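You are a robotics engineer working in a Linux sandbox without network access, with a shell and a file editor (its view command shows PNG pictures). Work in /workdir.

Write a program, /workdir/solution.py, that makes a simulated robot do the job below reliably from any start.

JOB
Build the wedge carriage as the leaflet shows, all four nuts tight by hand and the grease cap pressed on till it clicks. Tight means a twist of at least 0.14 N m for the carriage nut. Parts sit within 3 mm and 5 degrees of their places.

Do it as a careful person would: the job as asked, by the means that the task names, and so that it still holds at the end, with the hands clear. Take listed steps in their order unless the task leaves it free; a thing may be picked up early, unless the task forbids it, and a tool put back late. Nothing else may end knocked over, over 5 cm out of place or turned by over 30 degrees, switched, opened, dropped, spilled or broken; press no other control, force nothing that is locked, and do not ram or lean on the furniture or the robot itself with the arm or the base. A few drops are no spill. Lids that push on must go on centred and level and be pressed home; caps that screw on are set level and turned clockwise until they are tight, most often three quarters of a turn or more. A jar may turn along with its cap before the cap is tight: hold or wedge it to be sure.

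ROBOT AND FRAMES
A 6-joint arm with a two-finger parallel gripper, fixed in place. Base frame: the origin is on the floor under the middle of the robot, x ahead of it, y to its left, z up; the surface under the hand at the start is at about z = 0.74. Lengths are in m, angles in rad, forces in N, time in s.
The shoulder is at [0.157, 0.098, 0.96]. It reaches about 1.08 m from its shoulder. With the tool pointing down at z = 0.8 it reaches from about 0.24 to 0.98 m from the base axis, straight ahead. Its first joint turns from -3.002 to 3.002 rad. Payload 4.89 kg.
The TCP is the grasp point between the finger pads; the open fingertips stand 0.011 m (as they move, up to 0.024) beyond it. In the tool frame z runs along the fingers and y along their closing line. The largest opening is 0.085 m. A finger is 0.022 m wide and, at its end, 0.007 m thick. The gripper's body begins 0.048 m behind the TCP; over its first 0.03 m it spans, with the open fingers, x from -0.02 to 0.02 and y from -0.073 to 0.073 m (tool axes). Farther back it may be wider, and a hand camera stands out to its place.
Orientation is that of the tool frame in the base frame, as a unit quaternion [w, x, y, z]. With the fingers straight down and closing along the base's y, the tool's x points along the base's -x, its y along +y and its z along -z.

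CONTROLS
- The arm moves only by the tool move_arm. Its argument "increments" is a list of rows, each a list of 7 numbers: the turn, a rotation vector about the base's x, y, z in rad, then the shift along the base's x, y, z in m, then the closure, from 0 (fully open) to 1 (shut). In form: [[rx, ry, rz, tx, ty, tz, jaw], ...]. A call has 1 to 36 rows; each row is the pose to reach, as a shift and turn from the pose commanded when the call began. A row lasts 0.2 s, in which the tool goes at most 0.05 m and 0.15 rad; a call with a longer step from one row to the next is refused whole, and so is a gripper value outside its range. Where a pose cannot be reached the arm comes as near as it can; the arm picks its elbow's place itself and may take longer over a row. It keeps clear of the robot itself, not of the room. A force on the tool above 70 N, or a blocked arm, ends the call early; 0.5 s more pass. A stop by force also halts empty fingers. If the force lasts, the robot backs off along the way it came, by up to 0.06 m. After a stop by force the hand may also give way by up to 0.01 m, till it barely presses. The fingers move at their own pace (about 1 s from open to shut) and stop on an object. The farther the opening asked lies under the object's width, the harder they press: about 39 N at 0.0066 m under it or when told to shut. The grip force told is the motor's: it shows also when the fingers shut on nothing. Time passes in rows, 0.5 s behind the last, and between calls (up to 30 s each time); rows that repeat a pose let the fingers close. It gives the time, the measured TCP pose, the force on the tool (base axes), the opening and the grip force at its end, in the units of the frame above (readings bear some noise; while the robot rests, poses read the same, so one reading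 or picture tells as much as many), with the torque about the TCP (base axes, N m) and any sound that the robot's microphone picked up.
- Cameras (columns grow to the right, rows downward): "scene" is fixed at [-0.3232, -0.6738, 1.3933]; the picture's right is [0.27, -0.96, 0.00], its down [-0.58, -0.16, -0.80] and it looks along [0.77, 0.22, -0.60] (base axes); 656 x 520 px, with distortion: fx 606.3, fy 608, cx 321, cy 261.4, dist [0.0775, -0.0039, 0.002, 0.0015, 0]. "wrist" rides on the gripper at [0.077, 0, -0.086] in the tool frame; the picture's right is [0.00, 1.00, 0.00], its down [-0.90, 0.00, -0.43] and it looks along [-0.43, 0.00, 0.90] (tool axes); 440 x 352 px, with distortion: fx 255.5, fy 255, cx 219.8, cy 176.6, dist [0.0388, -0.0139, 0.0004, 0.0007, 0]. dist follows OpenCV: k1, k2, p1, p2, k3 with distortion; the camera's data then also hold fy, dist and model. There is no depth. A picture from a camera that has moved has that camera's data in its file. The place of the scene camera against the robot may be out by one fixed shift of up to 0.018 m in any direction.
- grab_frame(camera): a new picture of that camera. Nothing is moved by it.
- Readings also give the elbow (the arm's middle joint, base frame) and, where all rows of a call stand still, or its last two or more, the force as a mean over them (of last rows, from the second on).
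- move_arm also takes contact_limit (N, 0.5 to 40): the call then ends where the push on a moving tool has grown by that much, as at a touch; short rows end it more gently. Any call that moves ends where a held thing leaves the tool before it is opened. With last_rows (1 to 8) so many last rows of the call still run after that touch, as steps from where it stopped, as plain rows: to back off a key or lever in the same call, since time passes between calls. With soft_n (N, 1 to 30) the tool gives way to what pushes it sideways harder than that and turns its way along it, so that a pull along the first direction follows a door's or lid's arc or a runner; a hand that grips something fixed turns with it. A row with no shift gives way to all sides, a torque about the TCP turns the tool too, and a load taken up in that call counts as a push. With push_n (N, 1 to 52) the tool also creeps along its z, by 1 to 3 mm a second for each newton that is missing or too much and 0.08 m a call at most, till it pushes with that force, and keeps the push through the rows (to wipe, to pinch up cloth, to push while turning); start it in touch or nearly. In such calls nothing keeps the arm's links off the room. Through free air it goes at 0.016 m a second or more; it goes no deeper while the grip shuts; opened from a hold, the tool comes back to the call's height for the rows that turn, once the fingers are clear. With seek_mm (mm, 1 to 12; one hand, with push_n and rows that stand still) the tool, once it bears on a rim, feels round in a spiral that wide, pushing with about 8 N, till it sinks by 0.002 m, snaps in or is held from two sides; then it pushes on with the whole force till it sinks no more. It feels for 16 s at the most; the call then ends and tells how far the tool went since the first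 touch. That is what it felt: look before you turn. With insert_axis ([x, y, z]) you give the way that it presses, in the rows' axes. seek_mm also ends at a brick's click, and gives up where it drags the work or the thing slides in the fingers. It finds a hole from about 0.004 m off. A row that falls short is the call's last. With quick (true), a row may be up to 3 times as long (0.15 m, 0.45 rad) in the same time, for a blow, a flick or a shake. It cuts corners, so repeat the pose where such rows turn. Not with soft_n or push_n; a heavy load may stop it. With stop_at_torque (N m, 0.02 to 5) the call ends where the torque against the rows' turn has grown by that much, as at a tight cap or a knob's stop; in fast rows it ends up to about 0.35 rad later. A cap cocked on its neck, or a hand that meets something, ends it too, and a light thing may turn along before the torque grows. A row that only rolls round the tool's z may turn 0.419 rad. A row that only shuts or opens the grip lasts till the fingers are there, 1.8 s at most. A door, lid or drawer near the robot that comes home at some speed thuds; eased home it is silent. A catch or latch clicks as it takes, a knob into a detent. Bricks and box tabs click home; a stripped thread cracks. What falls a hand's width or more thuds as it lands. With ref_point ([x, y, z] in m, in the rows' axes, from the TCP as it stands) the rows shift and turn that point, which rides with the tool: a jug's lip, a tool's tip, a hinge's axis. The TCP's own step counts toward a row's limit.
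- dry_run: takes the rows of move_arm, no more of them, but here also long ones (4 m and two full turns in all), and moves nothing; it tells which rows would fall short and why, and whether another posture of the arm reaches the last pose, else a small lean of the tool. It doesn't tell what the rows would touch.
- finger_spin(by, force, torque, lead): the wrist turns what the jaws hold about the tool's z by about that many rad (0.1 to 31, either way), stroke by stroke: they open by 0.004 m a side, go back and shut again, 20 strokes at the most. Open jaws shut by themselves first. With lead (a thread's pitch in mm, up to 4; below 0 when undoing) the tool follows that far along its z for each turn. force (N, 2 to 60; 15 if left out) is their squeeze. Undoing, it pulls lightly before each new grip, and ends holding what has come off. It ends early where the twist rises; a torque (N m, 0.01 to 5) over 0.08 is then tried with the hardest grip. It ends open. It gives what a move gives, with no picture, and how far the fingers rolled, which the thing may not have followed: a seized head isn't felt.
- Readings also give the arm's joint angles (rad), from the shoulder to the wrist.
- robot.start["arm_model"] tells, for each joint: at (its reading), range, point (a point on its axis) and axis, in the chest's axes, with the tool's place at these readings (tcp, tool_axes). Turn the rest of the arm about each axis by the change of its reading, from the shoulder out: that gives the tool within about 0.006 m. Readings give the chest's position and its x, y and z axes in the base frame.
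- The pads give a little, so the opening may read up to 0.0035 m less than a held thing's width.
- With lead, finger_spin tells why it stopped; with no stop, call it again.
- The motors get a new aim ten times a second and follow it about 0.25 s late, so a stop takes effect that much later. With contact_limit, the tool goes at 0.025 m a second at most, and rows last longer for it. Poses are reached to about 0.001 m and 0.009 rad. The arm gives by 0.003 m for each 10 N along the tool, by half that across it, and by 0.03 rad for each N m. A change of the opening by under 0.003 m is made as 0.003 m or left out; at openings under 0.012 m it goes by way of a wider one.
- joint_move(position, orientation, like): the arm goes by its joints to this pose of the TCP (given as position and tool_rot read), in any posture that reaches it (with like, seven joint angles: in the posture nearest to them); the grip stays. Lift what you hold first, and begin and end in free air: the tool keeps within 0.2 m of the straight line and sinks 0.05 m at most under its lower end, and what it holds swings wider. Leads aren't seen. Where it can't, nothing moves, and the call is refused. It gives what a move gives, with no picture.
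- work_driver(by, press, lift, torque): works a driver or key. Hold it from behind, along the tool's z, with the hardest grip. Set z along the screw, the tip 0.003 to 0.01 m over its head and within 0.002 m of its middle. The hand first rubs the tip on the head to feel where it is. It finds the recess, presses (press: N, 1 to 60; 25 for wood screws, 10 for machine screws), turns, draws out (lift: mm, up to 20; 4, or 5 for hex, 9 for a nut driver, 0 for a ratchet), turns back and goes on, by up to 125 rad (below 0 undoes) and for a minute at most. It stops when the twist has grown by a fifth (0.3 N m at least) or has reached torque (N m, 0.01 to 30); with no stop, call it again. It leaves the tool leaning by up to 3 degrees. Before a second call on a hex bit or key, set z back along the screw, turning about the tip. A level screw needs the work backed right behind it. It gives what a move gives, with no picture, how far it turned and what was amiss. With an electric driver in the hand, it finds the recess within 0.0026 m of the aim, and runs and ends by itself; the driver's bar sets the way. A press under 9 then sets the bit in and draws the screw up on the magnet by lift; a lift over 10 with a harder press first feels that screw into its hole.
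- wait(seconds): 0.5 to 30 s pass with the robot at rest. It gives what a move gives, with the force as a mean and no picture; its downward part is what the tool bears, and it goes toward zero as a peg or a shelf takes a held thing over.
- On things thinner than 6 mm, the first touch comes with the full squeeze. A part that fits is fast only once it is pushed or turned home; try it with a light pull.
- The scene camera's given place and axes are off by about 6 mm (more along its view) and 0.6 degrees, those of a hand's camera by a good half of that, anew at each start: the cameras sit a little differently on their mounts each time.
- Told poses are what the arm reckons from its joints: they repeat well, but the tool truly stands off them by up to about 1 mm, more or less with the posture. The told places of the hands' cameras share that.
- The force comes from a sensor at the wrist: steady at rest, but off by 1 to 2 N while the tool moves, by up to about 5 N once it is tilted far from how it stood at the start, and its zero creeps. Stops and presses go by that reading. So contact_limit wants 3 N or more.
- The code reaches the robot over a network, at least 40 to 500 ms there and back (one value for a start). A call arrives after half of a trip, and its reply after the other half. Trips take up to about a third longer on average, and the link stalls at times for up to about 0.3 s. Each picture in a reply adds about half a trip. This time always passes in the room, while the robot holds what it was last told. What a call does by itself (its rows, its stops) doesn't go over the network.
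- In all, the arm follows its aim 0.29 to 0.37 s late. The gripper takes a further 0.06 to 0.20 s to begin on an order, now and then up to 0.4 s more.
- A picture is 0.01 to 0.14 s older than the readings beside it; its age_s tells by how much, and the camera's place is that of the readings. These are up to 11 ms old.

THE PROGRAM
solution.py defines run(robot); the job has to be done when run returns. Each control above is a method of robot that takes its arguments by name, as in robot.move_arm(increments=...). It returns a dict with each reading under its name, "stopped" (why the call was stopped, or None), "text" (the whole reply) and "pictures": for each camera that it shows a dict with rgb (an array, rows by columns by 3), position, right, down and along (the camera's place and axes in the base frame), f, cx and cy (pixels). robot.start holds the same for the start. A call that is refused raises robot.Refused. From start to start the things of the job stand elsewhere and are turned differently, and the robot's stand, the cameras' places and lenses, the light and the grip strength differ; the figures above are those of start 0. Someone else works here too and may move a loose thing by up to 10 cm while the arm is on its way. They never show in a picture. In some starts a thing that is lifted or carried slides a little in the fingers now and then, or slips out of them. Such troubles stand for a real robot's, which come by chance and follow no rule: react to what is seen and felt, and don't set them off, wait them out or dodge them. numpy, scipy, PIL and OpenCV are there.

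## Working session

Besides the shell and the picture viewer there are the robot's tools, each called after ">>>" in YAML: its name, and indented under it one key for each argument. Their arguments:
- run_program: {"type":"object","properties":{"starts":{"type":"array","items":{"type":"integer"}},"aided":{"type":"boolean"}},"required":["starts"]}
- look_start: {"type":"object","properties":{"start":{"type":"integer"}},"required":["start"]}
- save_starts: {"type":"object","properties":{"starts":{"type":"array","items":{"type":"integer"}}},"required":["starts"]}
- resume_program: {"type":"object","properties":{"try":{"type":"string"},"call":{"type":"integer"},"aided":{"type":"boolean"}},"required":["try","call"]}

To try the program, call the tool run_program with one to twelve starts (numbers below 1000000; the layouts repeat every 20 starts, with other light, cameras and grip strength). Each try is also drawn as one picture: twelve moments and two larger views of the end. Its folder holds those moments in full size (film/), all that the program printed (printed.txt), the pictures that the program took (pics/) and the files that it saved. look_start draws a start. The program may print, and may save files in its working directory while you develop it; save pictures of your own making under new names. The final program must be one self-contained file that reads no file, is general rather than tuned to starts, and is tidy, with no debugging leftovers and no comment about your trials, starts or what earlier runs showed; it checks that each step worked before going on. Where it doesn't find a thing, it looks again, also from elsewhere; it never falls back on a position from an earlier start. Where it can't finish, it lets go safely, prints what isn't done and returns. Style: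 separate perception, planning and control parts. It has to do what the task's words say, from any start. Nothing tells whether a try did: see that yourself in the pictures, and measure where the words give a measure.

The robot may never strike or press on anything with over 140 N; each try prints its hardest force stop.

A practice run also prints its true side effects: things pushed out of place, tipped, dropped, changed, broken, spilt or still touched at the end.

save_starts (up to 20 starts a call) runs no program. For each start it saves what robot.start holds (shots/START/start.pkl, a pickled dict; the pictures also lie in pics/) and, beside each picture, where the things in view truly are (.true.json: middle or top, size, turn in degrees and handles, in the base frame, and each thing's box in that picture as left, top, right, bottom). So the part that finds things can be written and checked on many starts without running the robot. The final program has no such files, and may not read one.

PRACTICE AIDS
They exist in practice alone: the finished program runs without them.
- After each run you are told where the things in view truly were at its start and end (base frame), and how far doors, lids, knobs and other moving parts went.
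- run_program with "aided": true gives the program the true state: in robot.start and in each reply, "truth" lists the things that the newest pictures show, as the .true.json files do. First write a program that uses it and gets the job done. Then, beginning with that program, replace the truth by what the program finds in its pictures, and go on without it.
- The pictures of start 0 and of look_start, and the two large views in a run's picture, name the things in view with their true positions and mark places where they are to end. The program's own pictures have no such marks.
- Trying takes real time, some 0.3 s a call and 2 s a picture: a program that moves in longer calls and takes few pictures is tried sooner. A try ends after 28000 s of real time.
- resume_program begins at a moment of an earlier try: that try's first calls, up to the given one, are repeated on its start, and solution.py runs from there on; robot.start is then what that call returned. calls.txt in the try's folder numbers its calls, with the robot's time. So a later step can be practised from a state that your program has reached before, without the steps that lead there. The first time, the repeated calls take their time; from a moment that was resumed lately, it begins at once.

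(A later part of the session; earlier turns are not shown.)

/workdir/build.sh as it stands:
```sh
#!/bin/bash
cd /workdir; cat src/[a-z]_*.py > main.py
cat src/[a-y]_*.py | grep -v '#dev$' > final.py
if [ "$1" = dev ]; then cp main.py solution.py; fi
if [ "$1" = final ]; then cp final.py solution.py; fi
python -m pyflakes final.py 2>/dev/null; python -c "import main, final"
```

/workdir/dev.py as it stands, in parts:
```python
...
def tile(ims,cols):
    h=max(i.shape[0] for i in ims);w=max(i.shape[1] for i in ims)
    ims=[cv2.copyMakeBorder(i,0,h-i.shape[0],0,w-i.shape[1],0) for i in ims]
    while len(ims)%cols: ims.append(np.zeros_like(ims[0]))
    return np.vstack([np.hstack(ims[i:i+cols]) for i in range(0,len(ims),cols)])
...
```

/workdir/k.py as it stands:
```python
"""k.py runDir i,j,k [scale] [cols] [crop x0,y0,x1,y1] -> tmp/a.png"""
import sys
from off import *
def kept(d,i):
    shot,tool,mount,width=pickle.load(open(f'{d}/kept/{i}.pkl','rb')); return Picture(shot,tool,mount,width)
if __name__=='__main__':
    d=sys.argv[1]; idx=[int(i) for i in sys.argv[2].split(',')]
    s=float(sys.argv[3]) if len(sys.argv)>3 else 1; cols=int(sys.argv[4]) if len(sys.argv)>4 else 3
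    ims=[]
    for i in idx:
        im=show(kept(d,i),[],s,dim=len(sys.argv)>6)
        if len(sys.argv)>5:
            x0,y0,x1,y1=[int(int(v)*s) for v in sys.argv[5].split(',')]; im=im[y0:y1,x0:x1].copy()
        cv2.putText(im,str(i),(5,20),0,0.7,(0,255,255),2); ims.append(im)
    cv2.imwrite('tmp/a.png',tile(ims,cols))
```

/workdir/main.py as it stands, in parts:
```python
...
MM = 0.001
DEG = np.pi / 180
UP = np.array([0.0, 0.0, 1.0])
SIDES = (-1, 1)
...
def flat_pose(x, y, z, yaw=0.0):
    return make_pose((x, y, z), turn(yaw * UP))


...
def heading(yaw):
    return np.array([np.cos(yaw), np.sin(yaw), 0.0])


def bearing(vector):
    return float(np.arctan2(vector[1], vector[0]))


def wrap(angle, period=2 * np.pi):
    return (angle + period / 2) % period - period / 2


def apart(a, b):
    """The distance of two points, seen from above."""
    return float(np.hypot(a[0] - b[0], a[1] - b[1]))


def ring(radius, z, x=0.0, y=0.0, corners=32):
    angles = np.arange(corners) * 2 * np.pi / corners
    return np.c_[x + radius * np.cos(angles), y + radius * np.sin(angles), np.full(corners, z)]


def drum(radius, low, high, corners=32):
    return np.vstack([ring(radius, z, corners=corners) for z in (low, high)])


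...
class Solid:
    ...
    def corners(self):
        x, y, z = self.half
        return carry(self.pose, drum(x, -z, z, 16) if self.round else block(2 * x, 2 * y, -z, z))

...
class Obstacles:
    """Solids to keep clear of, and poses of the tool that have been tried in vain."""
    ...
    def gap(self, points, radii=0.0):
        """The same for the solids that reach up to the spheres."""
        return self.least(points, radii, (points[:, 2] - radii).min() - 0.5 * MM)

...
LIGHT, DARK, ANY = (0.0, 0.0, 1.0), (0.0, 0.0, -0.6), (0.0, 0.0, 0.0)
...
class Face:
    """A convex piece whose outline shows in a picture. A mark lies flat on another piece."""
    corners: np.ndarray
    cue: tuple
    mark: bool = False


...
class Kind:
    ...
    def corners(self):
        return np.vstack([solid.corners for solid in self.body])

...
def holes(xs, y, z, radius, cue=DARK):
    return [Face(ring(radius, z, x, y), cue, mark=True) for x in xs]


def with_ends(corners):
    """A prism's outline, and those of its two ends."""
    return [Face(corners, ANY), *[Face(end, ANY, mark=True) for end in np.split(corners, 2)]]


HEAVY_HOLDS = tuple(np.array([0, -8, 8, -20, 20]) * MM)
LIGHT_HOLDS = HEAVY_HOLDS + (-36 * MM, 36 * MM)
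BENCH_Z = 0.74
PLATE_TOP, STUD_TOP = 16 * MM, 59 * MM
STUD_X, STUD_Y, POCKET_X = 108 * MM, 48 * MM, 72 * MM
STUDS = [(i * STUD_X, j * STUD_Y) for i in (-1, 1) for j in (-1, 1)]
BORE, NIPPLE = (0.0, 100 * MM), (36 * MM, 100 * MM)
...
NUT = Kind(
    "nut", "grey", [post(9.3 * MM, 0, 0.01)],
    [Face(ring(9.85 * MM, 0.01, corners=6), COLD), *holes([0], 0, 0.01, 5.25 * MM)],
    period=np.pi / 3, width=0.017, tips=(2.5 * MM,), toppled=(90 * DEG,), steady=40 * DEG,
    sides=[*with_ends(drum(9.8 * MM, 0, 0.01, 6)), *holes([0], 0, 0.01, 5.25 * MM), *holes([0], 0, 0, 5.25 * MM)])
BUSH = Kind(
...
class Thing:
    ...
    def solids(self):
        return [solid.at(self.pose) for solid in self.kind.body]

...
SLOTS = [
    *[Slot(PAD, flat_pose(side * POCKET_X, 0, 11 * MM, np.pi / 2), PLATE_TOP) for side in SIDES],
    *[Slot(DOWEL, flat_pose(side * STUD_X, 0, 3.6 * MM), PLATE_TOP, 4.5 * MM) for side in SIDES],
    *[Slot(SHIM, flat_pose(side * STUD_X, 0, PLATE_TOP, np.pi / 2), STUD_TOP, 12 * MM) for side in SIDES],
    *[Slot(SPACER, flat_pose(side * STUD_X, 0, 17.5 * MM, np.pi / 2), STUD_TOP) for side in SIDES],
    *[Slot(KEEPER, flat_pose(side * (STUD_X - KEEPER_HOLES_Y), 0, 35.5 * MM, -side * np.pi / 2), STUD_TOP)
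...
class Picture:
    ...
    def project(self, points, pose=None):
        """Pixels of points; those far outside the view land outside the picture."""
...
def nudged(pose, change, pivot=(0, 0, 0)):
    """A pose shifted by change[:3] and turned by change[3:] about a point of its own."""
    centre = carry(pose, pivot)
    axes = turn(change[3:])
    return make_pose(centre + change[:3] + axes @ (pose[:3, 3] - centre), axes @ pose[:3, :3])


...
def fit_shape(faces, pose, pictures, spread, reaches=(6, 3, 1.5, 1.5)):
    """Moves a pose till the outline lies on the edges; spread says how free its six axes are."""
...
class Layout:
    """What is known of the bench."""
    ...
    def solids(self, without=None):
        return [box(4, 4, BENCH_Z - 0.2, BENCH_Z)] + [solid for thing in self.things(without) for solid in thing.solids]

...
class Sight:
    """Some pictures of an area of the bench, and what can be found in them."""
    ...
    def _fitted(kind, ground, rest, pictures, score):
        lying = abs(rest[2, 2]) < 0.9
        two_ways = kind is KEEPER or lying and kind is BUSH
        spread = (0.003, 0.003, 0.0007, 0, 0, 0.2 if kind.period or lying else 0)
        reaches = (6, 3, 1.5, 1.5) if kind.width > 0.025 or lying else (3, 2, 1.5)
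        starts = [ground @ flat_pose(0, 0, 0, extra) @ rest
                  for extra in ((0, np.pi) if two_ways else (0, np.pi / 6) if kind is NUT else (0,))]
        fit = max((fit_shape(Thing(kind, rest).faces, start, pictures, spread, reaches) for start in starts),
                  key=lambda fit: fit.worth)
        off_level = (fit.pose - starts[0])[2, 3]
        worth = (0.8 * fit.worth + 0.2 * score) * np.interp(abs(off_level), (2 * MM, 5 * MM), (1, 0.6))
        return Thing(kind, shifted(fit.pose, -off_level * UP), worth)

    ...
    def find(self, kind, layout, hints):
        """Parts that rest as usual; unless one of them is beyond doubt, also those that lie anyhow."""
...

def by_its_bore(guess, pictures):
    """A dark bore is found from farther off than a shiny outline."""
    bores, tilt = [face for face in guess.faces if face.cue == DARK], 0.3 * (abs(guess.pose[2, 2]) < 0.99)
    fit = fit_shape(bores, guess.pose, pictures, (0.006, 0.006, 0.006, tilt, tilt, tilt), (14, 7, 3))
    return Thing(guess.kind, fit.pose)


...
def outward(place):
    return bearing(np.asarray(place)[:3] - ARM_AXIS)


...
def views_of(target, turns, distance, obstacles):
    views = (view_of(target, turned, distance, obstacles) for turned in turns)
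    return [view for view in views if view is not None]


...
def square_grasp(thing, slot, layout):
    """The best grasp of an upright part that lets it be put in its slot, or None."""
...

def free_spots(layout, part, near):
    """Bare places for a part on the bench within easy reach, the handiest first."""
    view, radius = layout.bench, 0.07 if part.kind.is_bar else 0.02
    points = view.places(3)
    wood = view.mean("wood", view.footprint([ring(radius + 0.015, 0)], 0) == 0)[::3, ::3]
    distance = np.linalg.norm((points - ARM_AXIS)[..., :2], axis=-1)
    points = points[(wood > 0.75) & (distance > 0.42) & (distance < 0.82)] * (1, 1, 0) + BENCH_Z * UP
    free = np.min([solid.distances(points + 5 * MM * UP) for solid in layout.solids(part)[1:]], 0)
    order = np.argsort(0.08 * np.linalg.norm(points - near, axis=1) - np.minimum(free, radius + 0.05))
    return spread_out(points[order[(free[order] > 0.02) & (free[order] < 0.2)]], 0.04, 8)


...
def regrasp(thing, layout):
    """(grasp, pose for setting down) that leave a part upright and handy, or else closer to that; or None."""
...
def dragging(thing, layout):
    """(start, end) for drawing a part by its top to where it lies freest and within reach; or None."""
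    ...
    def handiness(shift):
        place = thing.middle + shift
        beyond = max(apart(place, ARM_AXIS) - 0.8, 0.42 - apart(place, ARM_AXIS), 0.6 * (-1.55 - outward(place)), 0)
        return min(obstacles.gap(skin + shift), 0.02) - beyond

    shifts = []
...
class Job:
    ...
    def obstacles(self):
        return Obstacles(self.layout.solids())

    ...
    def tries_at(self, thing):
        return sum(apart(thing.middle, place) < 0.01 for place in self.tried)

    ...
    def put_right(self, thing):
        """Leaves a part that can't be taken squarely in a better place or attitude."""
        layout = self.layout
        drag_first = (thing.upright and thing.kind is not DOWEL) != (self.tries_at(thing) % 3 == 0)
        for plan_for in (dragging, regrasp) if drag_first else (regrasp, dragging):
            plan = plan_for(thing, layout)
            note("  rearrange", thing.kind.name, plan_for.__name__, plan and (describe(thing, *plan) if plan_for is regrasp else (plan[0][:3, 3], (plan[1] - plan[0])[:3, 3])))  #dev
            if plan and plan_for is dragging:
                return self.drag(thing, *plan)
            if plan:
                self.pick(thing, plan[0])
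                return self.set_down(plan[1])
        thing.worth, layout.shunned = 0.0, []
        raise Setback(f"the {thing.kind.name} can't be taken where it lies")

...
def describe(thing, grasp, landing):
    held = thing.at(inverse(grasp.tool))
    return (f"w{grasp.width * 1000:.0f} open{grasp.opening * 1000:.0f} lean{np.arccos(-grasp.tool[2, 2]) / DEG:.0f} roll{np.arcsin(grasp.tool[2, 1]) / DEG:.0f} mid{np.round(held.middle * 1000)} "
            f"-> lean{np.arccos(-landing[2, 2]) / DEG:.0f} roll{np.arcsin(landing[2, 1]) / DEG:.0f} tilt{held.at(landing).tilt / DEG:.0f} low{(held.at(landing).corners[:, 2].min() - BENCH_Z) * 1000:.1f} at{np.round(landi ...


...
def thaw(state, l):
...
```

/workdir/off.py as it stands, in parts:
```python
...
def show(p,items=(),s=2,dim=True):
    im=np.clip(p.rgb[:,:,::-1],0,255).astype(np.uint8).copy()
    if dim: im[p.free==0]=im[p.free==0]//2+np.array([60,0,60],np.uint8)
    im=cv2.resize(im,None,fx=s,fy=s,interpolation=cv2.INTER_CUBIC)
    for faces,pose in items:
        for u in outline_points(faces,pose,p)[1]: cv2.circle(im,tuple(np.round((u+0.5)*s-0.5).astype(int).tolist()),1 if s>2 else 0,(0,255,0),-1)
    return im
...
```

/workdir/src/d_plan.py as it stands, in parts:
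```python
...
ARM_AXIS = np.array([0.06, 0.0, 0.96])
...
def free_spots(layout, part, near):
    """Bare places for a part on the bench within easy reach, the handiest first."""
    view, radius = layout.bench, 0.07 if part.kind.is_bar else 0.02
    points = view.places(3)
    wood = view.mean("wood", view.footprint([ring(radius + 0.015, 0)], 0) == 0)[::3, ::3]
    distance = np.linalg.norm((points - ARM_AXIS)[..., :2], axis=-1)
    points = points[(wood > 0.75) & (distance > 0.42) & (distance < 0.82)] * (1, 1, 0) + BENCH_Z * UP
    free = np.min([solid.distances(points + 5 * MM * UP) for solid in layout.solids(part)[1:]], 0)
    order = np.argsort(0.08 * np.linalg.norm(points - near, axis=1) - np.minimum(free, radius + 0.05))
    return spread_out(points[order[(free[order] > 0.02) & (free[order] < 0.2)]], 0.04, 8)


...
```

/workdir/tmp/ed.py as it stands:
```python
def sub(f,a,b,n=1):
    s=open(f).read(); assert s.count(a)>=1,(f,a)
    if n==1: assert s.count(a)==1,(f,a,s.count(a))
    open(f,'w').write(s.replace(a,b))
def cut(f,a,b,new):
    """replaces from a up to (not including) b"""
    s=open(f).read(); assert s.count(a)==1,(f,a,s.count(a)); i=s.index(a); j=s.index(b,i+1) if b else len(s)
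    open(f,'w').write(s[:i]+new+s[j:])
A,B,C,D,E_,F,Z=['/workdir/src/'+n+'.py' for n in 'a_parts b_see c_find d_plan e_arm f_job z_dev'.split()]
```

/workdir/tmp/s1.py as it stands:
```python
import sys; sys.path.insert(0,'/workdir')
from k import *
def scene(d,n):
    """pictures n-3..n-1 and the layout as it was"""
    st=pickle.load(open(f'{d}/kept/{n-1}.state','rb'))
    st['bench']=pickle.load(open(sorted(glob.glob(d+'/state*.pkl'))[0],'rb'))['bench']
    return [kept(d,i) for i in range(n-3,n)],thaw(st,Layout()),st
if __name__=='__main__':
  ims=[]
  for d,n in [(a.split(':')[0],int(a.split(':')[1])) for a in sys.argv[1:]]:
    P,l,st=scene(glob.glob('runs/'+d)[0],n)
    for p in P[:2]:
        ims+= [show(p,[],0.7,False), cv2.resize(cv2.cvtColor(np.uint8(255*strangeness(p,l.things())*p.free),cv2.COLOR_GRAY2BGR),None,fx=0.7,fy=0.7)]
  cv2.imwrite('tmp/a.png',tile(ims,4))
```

```bash
cd /workdir && cat > tmp/n2.py <<'E'
from s1 import *
cases=[('024_start333',393,(0.5827,-0.3521,0.7640)),('026_start335',249,(0.4582,-0.6095,0.7485)),('026_start337',251,(0.2336,-0.4096,0.7485)),('026_start339',287,(0.3089,-0.6401,0.7485)),('026_start339',308,(0.3216,-0.5758,0.7485)),('026_start346',262,(0.1322,-0.6106,0.7485))]+[('026_start346',n,(0.348,-0.332,0.7485)) for n in (213,293,296,302,305,358,484)]
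ims=[]
for d,n,place in cases:
    P,l,st=scene('runs/'+d,n); place=np.array(place)
    S=Sight(P,place,0.055,0.0007); t=S.find(NUT,l,[])[0]
    out=[];fits=[]
    for yaw in np.arange(0,180,15)*DEG:
        pose=nudged(t.pose,np.r_[0,0,0,yaw*UP],(0,0,0.005))
        f=fit_shape(t.faces,pose,S.pictures,(0.003,0.003,0.0007,0,0,0.2),(6,3,1.5,1.5))
        out.append(f"{f.worth:.2f}/{wrap(bearing(f.pose[:,2])-bearing(t.pose[:,2]),np.pi)/DEG:.0f}")
    print(d,n,round(t.worth,2),*out)
    if n not in (296,302,305,358,484):
      for p in P:
        s=5; im=show(p,[(t.faces,t.pose)],s,False); u=(p.project([place])[0]*s).astype(int)
        ims.append(im[u[1]-100:u[1]+100,u[0]-100:u[0]+100].copy())
cv2.imwrite('tmp/a.png',tile(ims,6))
E
python tmp/n2.py
```

```text
024_start333 393 0.8 0.69/-0 0.69/-0 0.36/25 0.34/43 0.33/74 0.43/83 0.49/89 0.39/-83 0.38/-70 0.35/-39 0.56/-13 0.68/-1
026_start335 249 0.59 0.50/0 0.49/2 0.41/17 0.34/41 0.31/46 0.26/77 0.33/-71 0.34/-70 0.36/-49 0.32/-46 0.33/-20 0.29/-19
026_start337 251 0.62 0.56/0 0.58/1 0.47/12 0.34/51 0.38/62 0.36/80 0.36/83 0.35/-88 0.27/-63 0.31/-45 0.54/-10 0.59/0
026_start339 287 0.75 0.68/-1 0.68/-1 0.48/10 0.32/47 0.33/60 0.33/83 0.37/-83 0.35/-81 0.29/-65 0.30/-47 0.51/-12 0.70/-2
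026_start339 308 0.78 0.71/-0 0.67/-0 0.41/26 0.32/50 0.38/58 0.36/74 0.33/87 0.38/-89 0.29/-61 0.32/-48 0.47/-20 0.65/-1
026_start346 262 0.66 0.56/0 0.59/6 0.41/14 0.27/43 0.34/72 0.33/74 0.40/84 0.32/-77 0.27/-63 0.33/-50 0.34/-27 0.34/-20
026_start346 213 0.55 0.41/-2 0.32/9 0.28/39 0.55/60 0.52/61 0.51/66 0.46/70 0.35/88 0.34/-45 0.34/-42 0.34/-28 0.30/-17
026_start346 293 0.74 0.33/-3 0.33/7 0.31/12 0.26/42 0.32/70 0.47/88 0.44/-87 0.45/-86 0.43/-78 0.26/-41 0.27/-17 0.31/-4
026_start346 296 0.7 0.34/-8 0.29/9 0.30/42 0.40/61 0.44/68 0.42/70 0.46/72 0.32/-85 0.27/-54 0.28/-36 0.34/-25 0.33/-19
026_start346 302 0.53 0.33/-2 0.32/8 0.31/13 0.24/40 0.26/66 0.42/86 0.40/90 0.43/-89 0.27/-65 0.22/-40 0.25/-20 0.35/-4
026_start346 305 0.69 0.31/0 0.32/4 0.30/10 0.25/47 0.40/77 0.44/86 0.46/86 0.43/87 0.31/-69 0.25/-40 0.28/-16 0.32/-8
026_start346 358 0.75 0.37/-2 0.35/9 0.35/10 0.23/44 0.27/64 0.44/-86 0.46/-86 0.46/-86 0.43/-78 0.26/-45 0.30/-12 0.36/-2
026_start346 484 0.76 0.35/-5 0.31/5 0.26/13 0.28/49 0.30/65 0.43/86 0.45/-89 0.41/-88 0.32/-68 0.23/-41 0.28/-19 0.35/-6
```

View /workdir/tmp/a.png

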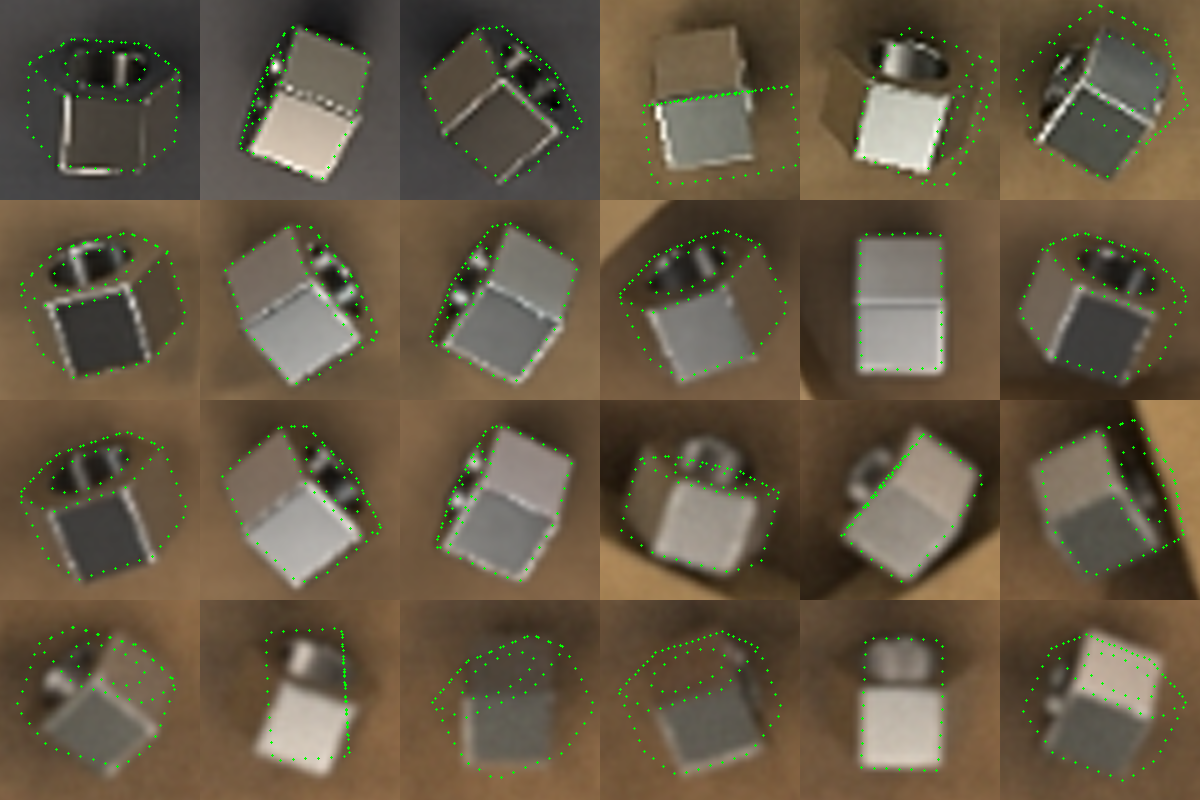

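```bash
cd /workdir && grep -n "mark" src/*.py | grep -v '"""' ; sed -n 330,480p src/b_see.py
```

```text
src/a_parts.py:184:    mark: bool = False
src/a_parts.py:221:    return [Face(ring(radius, z, x, y), cue, mark=True) for x in xs]
src/a_parts.py:226:    return [Face(corners, ANY), *[Face(end, ANY, mark=True) for end in np.split(corners, 2)]]
src/b_see.py:127:        if face.mark and (eye[2] - corners[0, 2]) * (1 if corners[0, 2] > 0 else -1) < 0:
src/b_see.py:141:            if other is not face and not other.mark and not face.mark:
src/b_see.py:383:    strange *= ~picture.covered(motley, 1) * np.where(picture.covered(marks(things), 1), colours(tone)["lit"], 1)
src/b_see.py:392:    clear = ~picture.covered(others + marks(things), 0) & (picture.free > 0)
src/b_see.py:399:def marks(things):
src/b_see.py:400:    return [carry(thing.pose, face.corners) for thing in things for face in thing.faces if face.mark]
src/c_find.py:263:    return [Face(face.corners, ANY, face.mark) for face in faces]
            cells = carry(flat_pose(0, 0, 0, yaw), hull)[:, :2] / self.cell + half
            cv2.fillConvexPoly(outside, cv2.convexHull(np.round(cells * 16).astype(np.int32)), 0, shift=4)
        return ndimage.distance_transform_edt(outside) * self.cell

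    def mean(self, colour, mask, against=None):
        """Round each cell, how much of a mask is of this colour, less that of another mask."""
        kernel = mask / mask.sum() - (0 if against is None else against / against.sum())
        return cv2.filter2D(np.float32(self.maps[colour]), -1, np.float32(kernel), borderType=cv2.BORDER_CONSTANT)

    def peaks(self, scores_for, yaws, least, distance, most):
        """(score, place, yaw) where the best of several yaws' scores peaks, best first and no two close."""
        best, best_yaw = np.zeros((2, self.size, self.size), np.float32)
        for yaw in yaws:
            scores = scores_for(yaw)
            best_yaw[scores > best] = yaw
            np.maximum(best, scores, out=best)
        found = []
        while best.max() > least and len(found) < most:
            row, column = np.unravel_index(best.argmax(), best.shape)
            found.append((float(best[row, column]), self.place_of(row, column), float(best_yaw[row, column])))
            cv2.circle(best, (int(column), int(row)), int(distance / self.cell), 0, -1)
        return found

    def contrast(self, hulls, colour, yaw):
        """Round each cell, how much more a footprint is of this colour than what surrounds it."""
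        away = self.footprint(hulls, yaw)
        return self.mean(colour, away == 0, (away > 0.003) & (away < 0.011))


# ---- parts that lie anyhow ------------------------------------------------------------

def strangeness(picture, things):
    """How little each pixel looks like the bench or a known thing that is there, from 0 to 1."""
    def oddness(change, grain):
        return np.maximum(ramp(np.hypot(change[..., 0], 1.5 * change[..., 1]), grain, 2.2 * grain),
                          ramp(change[..., 2], 0.3, 0.55))

    tone = cv2.GaussianBlur(picture.tone, (0, 0), 0.8)
    strange, hidden, areas = oddness(tone, 0.12), picture.free == 0, {}
    slabs = [(solid.corners, thing.kind) for thing in things for solid in thing.solids
             if not solid.round and thing.kind is not LEAFLET]
    for corners, kind in sorted(slabs, key=lambda slab: -slab[0][:, 2].max()):
        own, near = areas.setdefault(kind, np.zeros((2, *hidden.shape), bool))
        own |= picture.covered([corners], 0) & ~hidden
        near |= picture.covered([corners]) & ~ndimage.binary_erosion(hidden, iterations=2)
        hidden |= own
    for kind, (own, near) in areas.items():
        if own.any():
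            change = np.maximum(tone[near] - np.median(tone[own], 0), 0 if kind is PLATE else -np.inf)
            strange[near] = np.minimum(strange[near], oddness(change, 0.055 if kind in (PLATE, PAD) else 0.12))
    motley = [solid.corners for thing in things for solid in thing.solids if solid.round or thing.kind is LEAFLET]
    if carry(inverse(things[0].pose), picture.place)[1] < PLATE_LABEL[0, 1]:
        motley.append(carry(things[0].pose, PLATE_LABEL))
    strange *= ~picture.covered(motley, 1) * np.where(picture.covered(marks(things), 1), colours(tone)["lit"], 1)
    return np.maximum(strange, unevenness(picture, things))


def unevenness(picture, things):
    """The same for the plate's smooth top, on which steel shows by its edges alone."""
    plate = things[0]
    others = [solid.corners for solid in plate.solids[2:] + [solid for thing in things[1:] for solid in thing.solids]]
    top, boss = (picture.covered([solid.corners[4:]], 0) for solid in plate.solids[:2])
    clear = ~picture.covered(others + marks(things), 0) & (picture.free > 0)
    bare = ndimage.binary_erosion(top & clear, iterations=3) | ndimage.binary_erosion(boss & ~top & clear, iterations=4)
    edges = abs(ndimage.gaussian_laplace(picture.tone[..., 2], 1.0))
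    grain = max(4 * np.median(np.r_[edges[bare], 0]), 0.008)
    return ramp(cv2.GaussianBlur(ramp(edges, grain, 2.5 * grain) * bare, (0, 0), 2.5), 0.08, 0.3) * bare


def marks(things):
    return [carry(thing.pose, face.corners) for thing in things for face in thing.faces if face.mark]


def attitudes(kind):
    """Axes that come near every way in which a part can lie, in groups that are hard to tell apart."""
    if kind.is_bar:
        return [[turn(yaw * UP) @ turn((0, pitch, 0)) @ turn((roll, 0, 0))
                 for yaw in np.arange(0, 180, 5) * DEG for pitch in np.arange(-32, 33, 8) * DEG]
                for roll in np.arange(-60, 91, 30) * DEG]
    return [[turn(yaw * UP) @ turn((0, tilt, 0)) @ turn(spin * DEG * UP)]
            for tilt in np.linspace(0, np.pi, 9)[:5 if kind.reversible else 9]
            for yaw in np.linspace(0, 2 * np.pi, int(14 * np.sin(tilt)) + 1, endpoint=False)
            for spin in ((0, 30) if kind is NUT else (0,))]


@functools.lru_cache(maxsize=None)
def probes(kind):
    """Points about a part's middle, in it and round it, with weights that tell the two apart."""
    reach = abs(kind.corners - (0, 0, kind.height / 2)).max(0)
    spread = np.random.default_rng(0).uniform(-1, 1, (20000, 3)) * (reach + 7 * MM)
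    depth = np.min([solid.distances(spread + (0, 0, kind.height / 2)) for solid in kind.body], 0)
    inner, outer = spread[depth < -0.5 * MM][:80], spread[(depth > 4 * MM) & (depth < 7 * MM)][:80]
    return np.vstack([inner, outer]), np.r_[np.full(len(inner), 1 / len(inner)), np.full(len(outer), -0.7 / len(outer))]


class Cloud:
    """For cells over the bench, how far the pictures agree that a stray part of some kind is there."""

    def __init__(self, kind, pictures, layout, centre, half, cell):
        self.kind, self.cell = kind, cell
        self.corner = np.r_[np.asarray(centre[:2]) - half, BENCH_Z - 2 * cell]
        size = int(2 * half / cell)
        cells = np.mgrid[:int(0.085 / cell), :size, :size].reshape(3, -1, size)
        points = np.float32(self.corner + cell * np.moveaxis(cells[::-1], 0, -1))
        total, count = np.zeros((2, *points.shape[:2]), np.float32)
        for picture in pictures:
            likeness = strangeness(picture, layout.things()) * np.maximum(colours(picture.tone)[kind.colour], 0.5)
            pixels = picture.project(points)
            shown = picture.shows(pixels)
            total += shown * sample(np.float32(likeness), pixels)
            count += shown
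        values = (total / np.maximum(count, 2)) ** 2
        for solid in layout.solids():
            near = ((points > solid.corners.min(0)) & (points < solid.corners.max(0))).all(-1)
            values[near] *= (solid.distances(points[near]) > -MM) | layout.in_holes(points[near])
        self.values = values.reshape(-1, size, size)

    def _steps(self, offsets):
        size = self.values.shape[1]
        return np.round(np.asarray(offsets) / self.cell).astype(int) @ (1, size, size * size)

    def scores(self, middles, axes):
        """How well a part with these axes fills the cloud about each of these points."""
        points, weights = probes(self.kind)
        index = self._steps(middles - self.corner)[:, None] + self._steps(points @ axes.T)
        return self.values.take(index, mode="clip") @ weights

    def seeds(self, most):
        """The places where it is densest, no two on the same part."""
        core, around = round(8 * MM / self.cell), round((2 * self.kind.width + 0.03) / self.cell)
        density = np.subtract(*(ndimage.uniform_filter(self.values, size) for size in (core, (core, around, around))))
        flat, found = density.max(0), []
        while flat.max() > 0.04 and len(found) < most:
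            row, column = np.unravel_index(flat.argmax(), flat.shape)
            found.append(self.corner + self.cell * np.array([column, row, density[:, row, column].argmax()]))
            cv2.circle(flat, (int(column), int(row)), int((0.045 if self.kind.is_bar else 0.018) / self.cell), 0, -1)
        return found

    def guesses(self, seed):
        """For each group of attitudes the part that best fills the cloud at a seed; the likest of them."""
        steps = np.arange(-66, 67, 6) if self.kind.is_bar else (-6, -3, 0, 3, 6)
        across = (-4, 0, 4) if self.kind.is_bar else steps
        offsets = np.array(list(itertools.product(steps, across, across))) * MM
        found = []
        for group in attitudes(self.kind):
            scores = np.array([self.scores(seed + offsets @ axes.T, axes) for axes in group])
            which, where = np.unravel_index(scores.argmax(), scores.shape)
            place = seed + group[which] @ (offsets[where] - self.kind.height / 2 * UP)
            found.append(Thing(self.kind, make_pose(place, group[which]), float(scores.max())))
        best = sorted(found, key=lambda thing: -thing.worth)[:10]
        return best + [thing for thing in found if abs(thing.pose[2, 2]) > 0.99 and thing not in best]
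```

```bash
cd /workdir/tmp && python - <<'E'
from ed import *
sub(A,'''    """A convex piece whose outline shows in a picture. A mark lies flat on another piece."""
    corners: np.ndarray
    cue: tuple
    mark: bool = False
''','''    """A convex piece whose outline shows in a picture."""
    corners: np.ndarray
    cue: tuple
    mark: tuple = ()        # if it lies flat on another piece: the way that it faces
''')
sub(A,'''    return [Face(ring(radius, z, x, y), cue, mark=True) for x in xs]''','''    return [Face(ring(radius, z, x, y), cue, (0, 0, 1 if z else -1)) for x in xs]''')
sub(A,'''    return [Face(corners, ANY), *[Face(end, ANY, mark=True) for end in np.split(corners, 2)]]
''','''    return [Face(corners, ANY), *[Face(end, ANY, (0, 0, side)) for side, end in zip(SIDES, np.split(corners, 2))]]


def flats(corners):
    """The outlines of a prism's sides."""
    low, high = np.split(corners, 2)
    return [Face(np.array([low[k - 1], low[k], high[k], high[k - 1]]), ANY, tuple(low[k - 1] + low[k]))
            for k in range(len(low))]
''')
sub(B,'''        if face.mark and (eye[2] - corners[0, 2]) * (1 if corners[0, 2] > 0 else -1) < 0:''','''        if face.mark and (eye - corners[0]) @ face.mark < 0:''')
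E
cd ..; ./build.sh; cat > tmp/n3.py <<'E'
from s1 import *
cases=[('024_start333',393,(0.5827,-0.3521,0.7640)),('026_start335',249,(0.4582,-0.6095,0.7485)),('026_start337',251,(0.2336,-0.4096,0.7485)),('026_start339',287,(0.3089,-0.6401,0.7485)),('026_start339',308,(0.3216,-0.5758,0.7485)),('026_start346',262,(0.1322,-0.6106,0.7485))]+[('026_start346',n,(0.348,-0.332,0.7485)) for n in (213,293,296,302,305,358,484)]
hexa=drum(9.8*MM,0,0.01,6)
bores=lambda c:[*holes([0],0,0.01,5.25*MM,c),*holes([0],0,0,5.25*MM,c)]
variants=dict(old=NUT.sides,flats=flats(hexa),fb=flats(hexa)+bores(ANY),fbd=flats(hexa)+bores(DARK),all=with_ends(hexa)+flats(hexa)+bores(DARK))
for d,n,place in cases:
    P,l,st=scene('runs/'+d,n); place=np.array(place)
    S=Sight(P,place,0.055,0.0007); t=S.find(NUT,l,[])[0]
    out=[]
    for name,faces in variants.items():
        R=[]
        for yaw in np.arange(0,180,15)*DEG:
            pose=nudged(t.pose,np.r_[0,0,0,yaw*UP],(0,0,0.005))
            f=fit_shape(faces,pose,S.pictures,(0.003,0.003,0.0007,0,0,0.2),(6,3,1.5,1.5))
            R.append((f.match,f.worth,bearing(f.pose[:,2])/DEG%180))
        b=max(R); o=max(r for r in R if abs(wrap(r[2]-b[2],180))>45)
        out.append(f"{name} {b[0]:.2f}/{b[1]:.2f}@{b[2]:3.0f} ({o[0]:.2f})")
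    print(d[-3:],n,*out,sep=' | ')
E
python tmp/n3.py
```

```text
333 | 393 | old 0.81/0.69@ 32 (0.56) | flats 0.88/0.85@ 32 (0.70) | fb 0.86/0.82@ 32 (0.66) | fbd 0.82/0.71@ 32 (0.63) | all 0.83/0.71@ 32 (0.61)
335 | 249 | old 0.59/0.49@ 23 (0.45) | flats 0.71/0.61@ 24 (0.53) | fb 0.71/0.70@ 24 (0.54) | fbd 0.64/0.54@ 25 (0.49) | all 0.62/0.51@ 24 (0.46)
337 | 251 | old 0.73/0.56@ 60 (0.49) | flats 0.87/0.86@ 60 (0.75) | fb 0.86/0.79@ 60 (0.70) | fbd 0.82/0.71@ 60 (0.65) | all 0.79/0.65@ 60 (0.56)
339 | 287 | old 0.78/0.70@ 20 (0.43) | flats 0.89/0.86@ 21 (0.70) | fb 0.88/0.85@ 21 (0.64) | fbd 0.83/0.72@ 21 (0.61) | all 0.82/0.71@ 21 (0.55)
339 | 308 | old 0.79/0.71@ 66 (0.50) | flats 0.84/0.83@ 65 (0.80) | fb 0.84/0.80@ 65 (0.72) | fbd 0.80/0.67@ 65 (0.64) | all 0.80/0.70@ 66 (0.58)
346 | 262 | old 0.65/0.56@151 (0.52) | flats 0.78/0.77@152 (0.60) | fb 0.77/0.75@155 (0.59) | fbd 0.76/0.69@155 (0.49) | all 0.72/0.66@155 (0.57)
346 | 213 | old 0.66/0.51@110 (0.52) | flats 0.81/0.79@110 (0.68) | fb 0.78/0.76@110 (0.60) | fbd 0.68/0.51@110 (0.57) | all 0.70/0.52@110 (0.56)
346 | 293 | old 0.56/0.47@127 (0.47) | flats 0.75/0.72@129 (0.56) | fb 0.75/0.72@129 (0.57) | fbd 0.67/0.53@129 (0.48) | all 0.63/0.50@133 (0.51)
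346 | 296 | old 0.57/0.46@134 (0.48) | flats 0.79/0.77@128 (0.61) | fb 0.79/0.78@127 (0.61) | fbd 0.67/0.53@127 (0.51) | all 0.64/0.51@130 (0.51)
346 | 302 | old 0.54/0.43@130 (0.49) | flats 0.73/0.70@126 (0.56) | fb 0.70/0.68@124 (0.52) | fbd 0.62/0.49@126 (0.46) | all 0.61/0.46@129 (0.54)
346 | 305 | old 0.57/0.46@130 (0.46) | flats 0.80/0.78@128 (0.70) | fb 0.79/0.77@127 (0.63) | fbd 0.68/0.52@131 (0.57) | all 0.66/0.51@130 (0.53)
346 | 358 | old 0.57/0.46@131 (0.53) | flats 0.77/0.73@127 (0.61) | fb 0.78/0.75@127 (0.57) | fbd 0.65/0.50@126 (0.50) | all 0.64/0.50@134 (0.52)
346 | 484 | old 0.57/0.45@130 (0.50) | flats 0.79/0.78@127 (0.62) | fb 0.74/0.71@126 (0.58) | fbd 0.66/0.53@127 (0.49) | all 0.63/0.50@124 (0.50)
```

```bash
cd /workdir && sed -i 's/^variants=.*/variants=dict(fb=flats(hexa)+bores(ANY),feb=flats(hexa)+with_ends(hexa)[1:]+bores(ANY))/' tmp/n3.py && python tmp/n3.py; cat tmp/ev.py; cat tmp/mk.py
```

```text
333 | 393 | fb 0.86/0.82@ 32 (0.66) | feb 0.87/0.82@ 32 (0.64)
335 | 249 | fb 0.71/0.70@ 24 (0.54) | feb 0.67/0.62@ 19 (0.50)
337 | 251 | fb 0.86/0.79@ 60 (0.70) | feb 0.82/0.77@ 60 (0.61)
339 | 287 | fb 0.88/0.85@ 21 (0.64) | feb 0.85/0.81@ 22 (0.62)
339 | 308 | fb 0.84/0.80@ 65 (0.72) | feb 0.80/0.77@ 66 (0.66)
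346 | 262 | fb 0.77/0.75@155 (0.59) | feb 0.74/0.66@154 (0.53)
346 | 213 | fb 0.78/0.76@110 (0.60) | feb 0.80/0.76@111 (0.58)
346 | 293 | fb 0.75/0.72@129 (0.57) | feb 0.78/0.75@128 (0.53)
346 | 296 | fb 0.79/0.78@127 (0.61) | feb 0.80/0.78@127 (0.60)
346 | 302 | fb 0.70/0.68@124 (0.52) | feb 0.72/0.70@126 (0.54)
346 | 305 | fb 0.79/0.77@127 (0.63) | feb 0.77/0.74@128 (0.56)
346 | 358 | fb 0.78/0.75@127 (0.57) | feb 0.77/0.74@127 (0.56)
346 | 484 | fb 0.74/0.71@126 (0.58) | feb 0.77/0.76@127 (0.54)
from s1 import *
from multiprocessing import Pool
cases=pickle.load(open('tmp/cases.pkl','rb'))
def solve(c):
    P,l,st=scene(c['d'],c['n']); kind=KINDS[c['kind']]
    half,cell=(0.22,0.0012) if c['dist']>0.1 else (0.11,0.0007) if kind.is_bar else (0.055,0.0007)
    seats=[l.plate.pose@s.pose for s in SLOTS if s.kind is kind and s not in l.filled][:1]
    slot=[s for s in SLOTS if s.kind is kind and s not in l.filled][0]
    hints=[Thing(kind,shifted(seat,h*UP)) for seat in seats for h in (0,slot.short) if apart(seat[:,3],c['place'])<half/2]
    return Sight(P,c['place'],half,cell).find(kind,l,hints),P,l
def one(i):
    c=cases[i]; t0=time.time(); F,P,l=solve(c); at,tilt=c['true']; kind=KINDS[c['kind']]
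    if kind.reversible: tilt=min(tilt,180-tilt)
    near=[t for t in F if np.linalg.norm(t.middle-at)<0.012]
    other=max([t.worth for t in F if t not in near],default=0)
    if not near: return i,0,99,99,other,time.time()-t0
    t=near[0]; return i,t.worth,np.linalg.norm(t.middle-at)*1000,t.tilt/DEG-tilt,other,time.time()-t0
if __name__=='__main__':
    idx=[i for i,c in enumerate(cases) if len(sys.argv)<2 or any(a in c['kind'] or a==str(i) for a in sys.argv[1:])]
    R=Pool(2).map(one,idx,1); bad=0
    for i,w,e,dt,o,T in R:
        c=cases[i]; close=c['dist']<0.1
        ok=w>(0.62 if close else 0.45) and e<(2.6 if close else 6) and abs(dt)<(12 if close else 40) and o<w
        bad+=not ok
        if not ok or len(idx)<12: print(f"{i} {c['d'][-3:]}:{c['n']} {c['kind'][-6:]} {c['dist']} z{c['true'][0][2]:.3f}@{c['true'][1]:.0f} w{w:.2f} e{e:.1f} dt{dt:.0f} other{o:.2f}")
    print(bad,'of',len(R),'mean w',np.mean([r[1] for r in R]).round(3),'mean other',np.mean([r[4] for r in R]).round(3),'time',np.mean([r[5] for r in R]).round(1))
"""collects stray searches with truth into tmp/cases.pkl"""
from s1 import *
import re
cases=[]
for d in sorted(sum([glob.glob('runs/'+a) for a in sys.argv[1:]],[])):
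    seen={}; dropped=None; last=None
    for line in open(d+'/notes.txt'):
        if ' DROP ' in line or 'slipped' in line: dropped=True
        if 'SLOT' in line: dropped=False
        m=re.match(r'\[(\d+)s p(\d+)\]\s+search (.*?) (0\.\d+) (.*)',line)
        if not m or not dropped: continue
        n,kind,dist=int(m[2]),KINDS[m[3]],float(m[4])
        tr=[(np.array(eval(a)),float(b)) for a,b in re.findall(r'(\([^)]*\))@(\d+)',m[5].split('TRUE')[-1])] if 'TRUE' in m[5] else []
        if not os.path.exists(f'{d}/kept/{n-1}.state'): continue
        P=[kept(d,i) for i in range(n-3,n)]
        A=sum(np.eye(3)-np.outer(p.tool[:3,2],p.tool[:3,2]) for p in P)
        ends=[p.tool[:3,3]+dist*p.tool[:3,2] for p in P]; place=np.median(ends,0)
        if max(apart(e,place) for e in ends)>0.03: continue
        st=pickle.load(open(f'{d}/kept/{n-1}.state','rb'))
        known=[carry(pose,(0,0,KINDS[k].height/2)) for k,pose,w in st['loose'] if k==kind.name]+[carry(st['fixed'][0][1]@SLOTS[i].pose,(0,0,kind.height/2)) for i in st['filled'] if SLOTS[i].kind is kind]
        tr=[t for t in tr if all(np.linalg.norm(t[0]-k)>0.008 for k in known) and apart(t[0],place)<(0.16 if dist>0.1 else 0.03)]
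        if not tr: continue
        key=(kind.name,dist,tuple(np.round(tr[-1][0],2)),round(tr[-1][1]/10))
        seen[key]=seen.get(key,0)+1
        if seen[key]<=2: cases.append(dict(d=d,n=n,kind=kind.name,dist=dist,place=place,true=tr[-1]))
pickle.dump(cases,open('tmp/cases.pkl','wb')); print(len(cases))
```

```bash
cd /workdir/tmp && python - <<'E'
from ed import *
sub(A,'''def with_ends(corners):
    """A prism's outline, and those of its two ends."""
    return [Face(corners, ANY), *[Face(end, ANY, (0, 0, side)) for side, end in zip(SIDES, np.split(corners, 2))]]


def flats(corners):
    """The outlines of a prism's sides."""
    low, high = np.split(corners, 2)
    return [Face(np.array([low[k - 1], low[k], high[k], high[k - 1]]), ANY, tuple(low[k - 1] + low[k]))
            for k in range(len(low))]
''','''def ends(prism):
    return [Face(end, ANY, (0, 0, side)) for side, end in zip(SIDES, np.split(prism, 2))]


def with_ends(prism):
    """A prism's outline, and those of its two ends."""
    return [Face(prism, ANY), *ends(prism)]


def facets(prism):
    """The outlines of a prism's ends and sides, each by itself."""
    low, high = np.split(prism, 2)
    return ends(prism) + [Face(np.array([low[k - 1], low[k], high[k], high[k - 1]]), ANY, tuple(low[k - 1] + low[k]))
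                          for k in range(len(low))]
''')
sub(A,'''    sides=[*with_ends(drum(9.8 * MM, 0, 0.01, 6)), *holes([0], 0, 0.01, 5.25 * MM), *holes([0], 0, 0, 5.25 * MM)])''',
'''    sides=facets(drum(9.8 * MM, 0, 0.01, 6)) + holes([0], 0, 0.01, 5.25 * MM, ANY) + holes([0], 0, 0, 5.25 * MM, ANY))''')
sub(C,'''        starts = [ground @ flat_pose(0, 0, 0, extra) @ rest
                  for extra in ((0, np.pi) if two_ways else (0, np.pi / 6) if kind is NUT else (0,))]
''','''        extras = range(0, 180 if lying else 60, 30) if kind is NUT else (0, 180) if two_ways else (0,)
        starts = [ground @ flat_pose(0, 0, 0, extra * DEG) @ rest for extra in extras]
''')
sub(F,'''        layout = self.layout
        drag_first =''','''        layout = self.layout
        if thing.kind is NUT and thing.tilt > 80 * DEG and self.tries_at(thing) % 2 == 0:
            thing.pose = crosswise(thing)
        drag_first =''')
sub(C,'''def by_its_bore(''','''def crosswise(nut):
    """The other pose that a nut on edge may have: the flat on its top is square."""
    return nudged(nut.pose, np.r_[0, 0, 0, 90 * DEG * UP], NUT.height / 2 * UP)


def by_its_bore(''')
sub(D,'''    points = points[(wood > 0.75) & (distance > 0.42) & (distance < 0.82)] * (1, 1, 0) + BENCH_Z * UP
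''','''    handy = (distance > HANDY_NEAR) & (distance < HANDY_FAR) & ((points - ARM_AXIS) @ heading(HANDY_SIDE + np.pi / 2) > 0)
    points = points[(wood > 0.75) & handy] * (1, 1, 0) + BENCH_Z * UP
''')
E
cd ..; grep -n "ends = \|ends\[" src/*.py | head; grep -n "0.42" src/d_plan.py
```

```text
src/b_see.py:131:        ends = np.cumsum(lengths)
src/b_see.py:132:        count = int(np.clip(ends[-1] / spacing, 12, 260))
src/b_see.py:133:        along = (np.arange(count) + 0.5) * ends[-1] / count
src/b_see.py:135:        share = 1 - (ends[side] - along) / lengths[side]
src/c_find.py:125:            paper, before, ends = [view.footprint(strip, yaw) == 0 for strip in strips]
432:        beyond = max(apart(place, ARM_AXIS) - 0.8, 0.42 - apart(place, ARM_AXIS), 0.6 * (-1.55 - outward(place)), 0)
```

```bash
cd /workdir/tmp && python - <<'E'
from ed import *
sub(A,'def ends(prism)','def end_faces(prism)')
sub(A,'*ends(prism)]','*end_faces(prism)]')
sub(A,'''    return ends(prism) + [Face(np.array([low[k - 1], low[k], high[k], high[k - 1]]), ANY, tuple(low[k - 1] + low[k]))
                          for k in range(len(low))]
''','''    sides = [np.array([low[k - 1], low[k], high[k], high[k - 1]]) for k in range(len(low))]
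    return end_faces(prism) + [Face(side, ANY, tuple(side[0] + side[1])) for side in sides]
''')
sub(D,'''    distance = np.linalg.norm((points - ARM_AXIS)[..., :2], axis=-1)
    handy = (distance > HANDY_NEAR) & (distance < HANDY_FAR) & ((points - ARM_AXIS) @ heading(HANDY_SIDE + np.pi / 2) > 0)
    points = points[(wood > 0.75) & handy] * (1, 1, 0) + BENCH_Z * UP
''','''    points = points[(wood > 0.75) & (outlying(points) == 0)] * (1, 1, 0) + BENCH_Z * UP
''')
sub(D,'''def free_spots(''','''def outlying(places):
    """How far places lie outside the area in which the arm works with ease."""
    offsets = (places - ARM_AXIS)[..., :2]
    distance = np.linalg.norm(offsets, axis=-1)
    return np.maximum(np.max([distance - 0.81, 0.42 - distance, 0.02 - offsets[..., 0]], 0), 0)


def free_spots(''')
sub(D,'''        place = thing.middle + shift
        beyond = max(apart(place, ARM_AXIS) - 0.8, 0.42 - apart(place, ARM_AXIS), 0.6 * (-1.55 - outward(place)), 0)
        return min(obstacles.gap(skin + shift), 0.02) - beyond
''','''        return min(obstacles.gap(skin + shift), 0.02) - outlying(thing.middle + shift)
''')
E
cd ..; ./build.sh; python tmp/n2.py | cut -c1-60; cat > tmp/p1.py <<'E'
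from s1 import *
for d,slot in (('runs/026_start337',16),('runs/021_start301',0),('runs/024_start323',0),('runs/023_start317',0)):
    st=pickle.load(open(f'{d}/state{slot}.pkl','rb')); l=thaw(st,Layout())
    for t in l.loose:
        if t.kind is NUT and outward(t.middle)<-1.6:
            t0=time.time()
            V=views_of(t.middle,(-1.2,0,1.2),0.06,Obstacles(l.solids()))
            g=square_grasp(t,SLOTS[16],l); dr=dragging(t,l); rg=regrasp(t,l)
            print(d[-3:],t.middle,round(t.tilt/DEG),len(V),'sq',g is not None,'drag',dr and (np.round(np.arccos(-dr[0][2,2])/DEG),(dr[1]-dr[0])[:3,3]),'re',rg and describe(t,*rg),round(time.time()-t0,1))
E
python tmp/p1.py
```

```text
024_start333 393 0.78 0.83/-0 0.84/0 0.51/25 0.42/48 0.49/76
026_start335 249 0.79 0.80/0 0.80/1 0.84/4 0.50/55 0.56/76 0
026_start337 251 0.77 0.76/-0 0.78/-0 0.61/11 0.57/61 0.48/6
026_start339 287 0.8 0.79/0 0.82/0 0.55/14 0.45/48 0.42/70 0
026_start339 308 0.76 0.72/1 0.71/1 0.53/17 0.44/48 0.43/64 
026_start346 262 0.7 0.69/0 0.59/4 0.50/13 0.37/53 0.46/72 0
026_start346 213 0.76 0.75/0 0.75/-0 0.44/19 0.33/48 0.41/70
026_start346 293 0.76 0.74/-0 0.72/-0 0.52/14 0.33/41 0.37/7
026_start346 296 0.78 0.77/0 0.78/0 0.44/23 0.45/42 0.44/64 
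026_start346 302 0.72 0.71/-0 0.71/-0 0.40/27 0.38/39 0.43/7
026_start346 305 0.72 0.70/-0 0.68/-0 0.45/20 0.38/34 0.42/7
026_start346 358 0.73 0.69/0 0.69/0 0.52/18 0.37/44 0.44/73 
026_start346 484 0.77 0.77/-0 0.78/-0 0.51/20 0.38/39 0.35/7
337 [-0.0055 -0.5801  0.7485] 90 3 sq False drag (np.float64(23.0), array([0.0774, 0.0754, 0.    ])) re w10 open24 lean10 roll0 mid[-8.  0. 20.] -> lean0 roll0 tilt90 low-4.0 at[ 0.086 -0.79 ] 1.5
301 [-0.0396 -0.702   0.745 ] 0 3 sq False drag (np.float64(23.0), array([ 0.0985, -0.0785,  0.    ])) re w17 open31 lean10 roll0 mid[ 7.  0. 21.] -> lean10 roll0 tilt0 low-0.6 at[ 0.091 -0.514] 1.3
323 [ 0.0129 -0.5492  0.745 ] 0 3 sq False drag (np.float64(0.0), array([ 0.0718, -0.0436,  0.    ])) re w17 open31 lean0 roll0 mid[ 7.  0. 21.] -> lean0 roll0 tilt0 low-1.2 at[ 0.089 -0.727] 1.3
317 [-0.0441 -0.5952  0.745 ] 0 3 sq False drag (np.float64(23.0), array([ 0.0733, -0.1025,  0.    ])) re w17 open31 lean20 roll0 mid[ 7.  0. 21.] -> lean20 roll0 tilt0 low-0.2 at[ 0.085 -0.798] 1.4
317 [-0.0061 -0.58    0.7485] 90 3 sq False drag (np.float64(23.0), array([0.0133, 0.02  , 0.    ])) re w10 open24 lean10 roll0 mid[-8.  0. 22.] -> lean50 roll-50 tilt140 low5.5 at[ 0.238 -0.402] 1.3
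```

```bash
cd /workdir && grep -h "entering" runs/0[12]*/notes.txt | grep "inside 5.8" | awk '{print $7}' | sort -n | uniq -c | tr '\n' ';'; echo; grep -n "entering" runs/026_start335/notes.txt | tail -6 | cut -c1-120; python tmp/mk.py '024*' '026*'; (time python tmp/ev.py) > tmp/ev_before.txt 2>&1 &
```

```text
      1 7.0;      1 7.3;      3 8.1;     10 8.2;      9 8.3;      8 8.4;      5 8.5;      1 8.6;      1 8.7;      1 9.3;      1 9.4;      2 9.5;      1 9.6;      1 9.7;      1 10.3;      1 10.4;      1 10.5;      1 10.6;      1 10.7;
1252:[3291s p318]    entering [0. 0.] True 10.7 inside 5.8000000000000025 [0.5 0.5 0.6]
1389:[3991s p401]    entering [0. 0.] True 10.4 inside 5.8000000000000025 [1.1 0.3 0.2]
1473:[4538s p436]    entering [0. 0.] True 10.5 inside 5.8000000000000025 [0.8 1.1 1. ]
1688:[5456s p550]    entering [0. 0.] True 8.1 inside 5.8000000000000025 [1.7 1.6 0.1]
1763:[5749s p565]    entering [0. 0.] True 14.4 inside 12.5 [ 1.6  0.7 -0.1]
1820:[5855s p577]    entering [0. 0.] False 4.4 inside 5.6 [1.3 0.7 0.1]
500
```

```bash
cd /workdir && grep -A3 "entering.* \(9\.[3-9]\|10\..\|7\.[03]\) inside 5.8" runs/0[12]*/notes.txt | grep -v "  move" | cut -c6-150 | grep "entering\|spin" | cut -c1-140 | awk '/entering/{printf "\n%s", $0; next} {printf " | %s %s %s", $(NF-4),$(NF-2), $NF}' | sed -E 's/notes.txt//; s/ +entering \[0. 0.\] True//; s/inside 5.8[0-9]*//' | head -20
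```

```text
026_start330/:[2111s p271] 7.3  [0.3 0.5 0.8] | 18.151 0.026 0.8212 | 15.708 0.026 0.8177 | 2.269 0.026 0.8172
026_start330/:[2363s p284] 10.6  [0.5 0.2 1.2] | 18.151 0.026 0.8229 | 15.708 0.026 0.8203 | 2.269 0.026 0.8199
026_start330/:[2970s p300] 7.0  [0.3 0.7 1.4] | 18.5 0.026 0.8205 | 15.708 0.026 0.8162 | 2.269 0.026 0.8158
026_start331/:[2052s p252] 9.6  [-0.9  0.6  1.4] | 18.326 0.0258 0.8223 | 15.708 0.0258 0.8176 | 2.251 0.0258 0.8173
026_start331/:[2302s p264] 9.5  [-1.2 -0.4  1.4]
026_start331/:[2412s p275] 9.3  [-1.2  0.1  0.6] | 18.326 0.0258 0.8211 | 15.708 0.0258 0.8181 | 2.251 0.0258 0.8178
026_start331/:[2652s p287] 9.4  [-1.8 -0.2  0.9] | 18.675 0.0258 0.8226 | 15.708 0.0258 0.8192 | 2.234 0.0258 0.8187
026_start331/:[2848s p292] 9.5  [-0.7  0.6  1.4] | 18.675 0.0258 0.8195 | 15.708 0.0258 0.8151 | 2.251 0.0258 0.8147
026_start335/:[2840s p298] 10.3  [ 0.5 -0.2  0.3] | 18.326 0.0272 0.8285 | 15.708 0.026 0.8304 | 15.708 0.026 0.8321
026_start335/:[3291s p318] 10.7  [0.5 0.5 0.6] | 18.326 0.026 0.828 | 15.708 0.026 0.8287 | 15.708 0.026 0.8308
026_start335/:[3991s p401] 10.4  [1.1 0.3 0.2] | 18.326 0.026 0.8272 | 15.708 0.026 0.8293 | 15.708 0.026 0.8298
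026_start335/:[4538s p436] 10.5  [0.8 1.1 1. ] | 18.326 0.026 0.8281 | 15.708 0.026 0.8283 | 15.708 0.026 0.8284
026_start339/:[2200s p277] 9.7  [ 0.9 -0.7  1.6] | 18.85 0.026 0.8234 | 15.708 0.026 0.8206 | 1.763 0.026 0.8202
```

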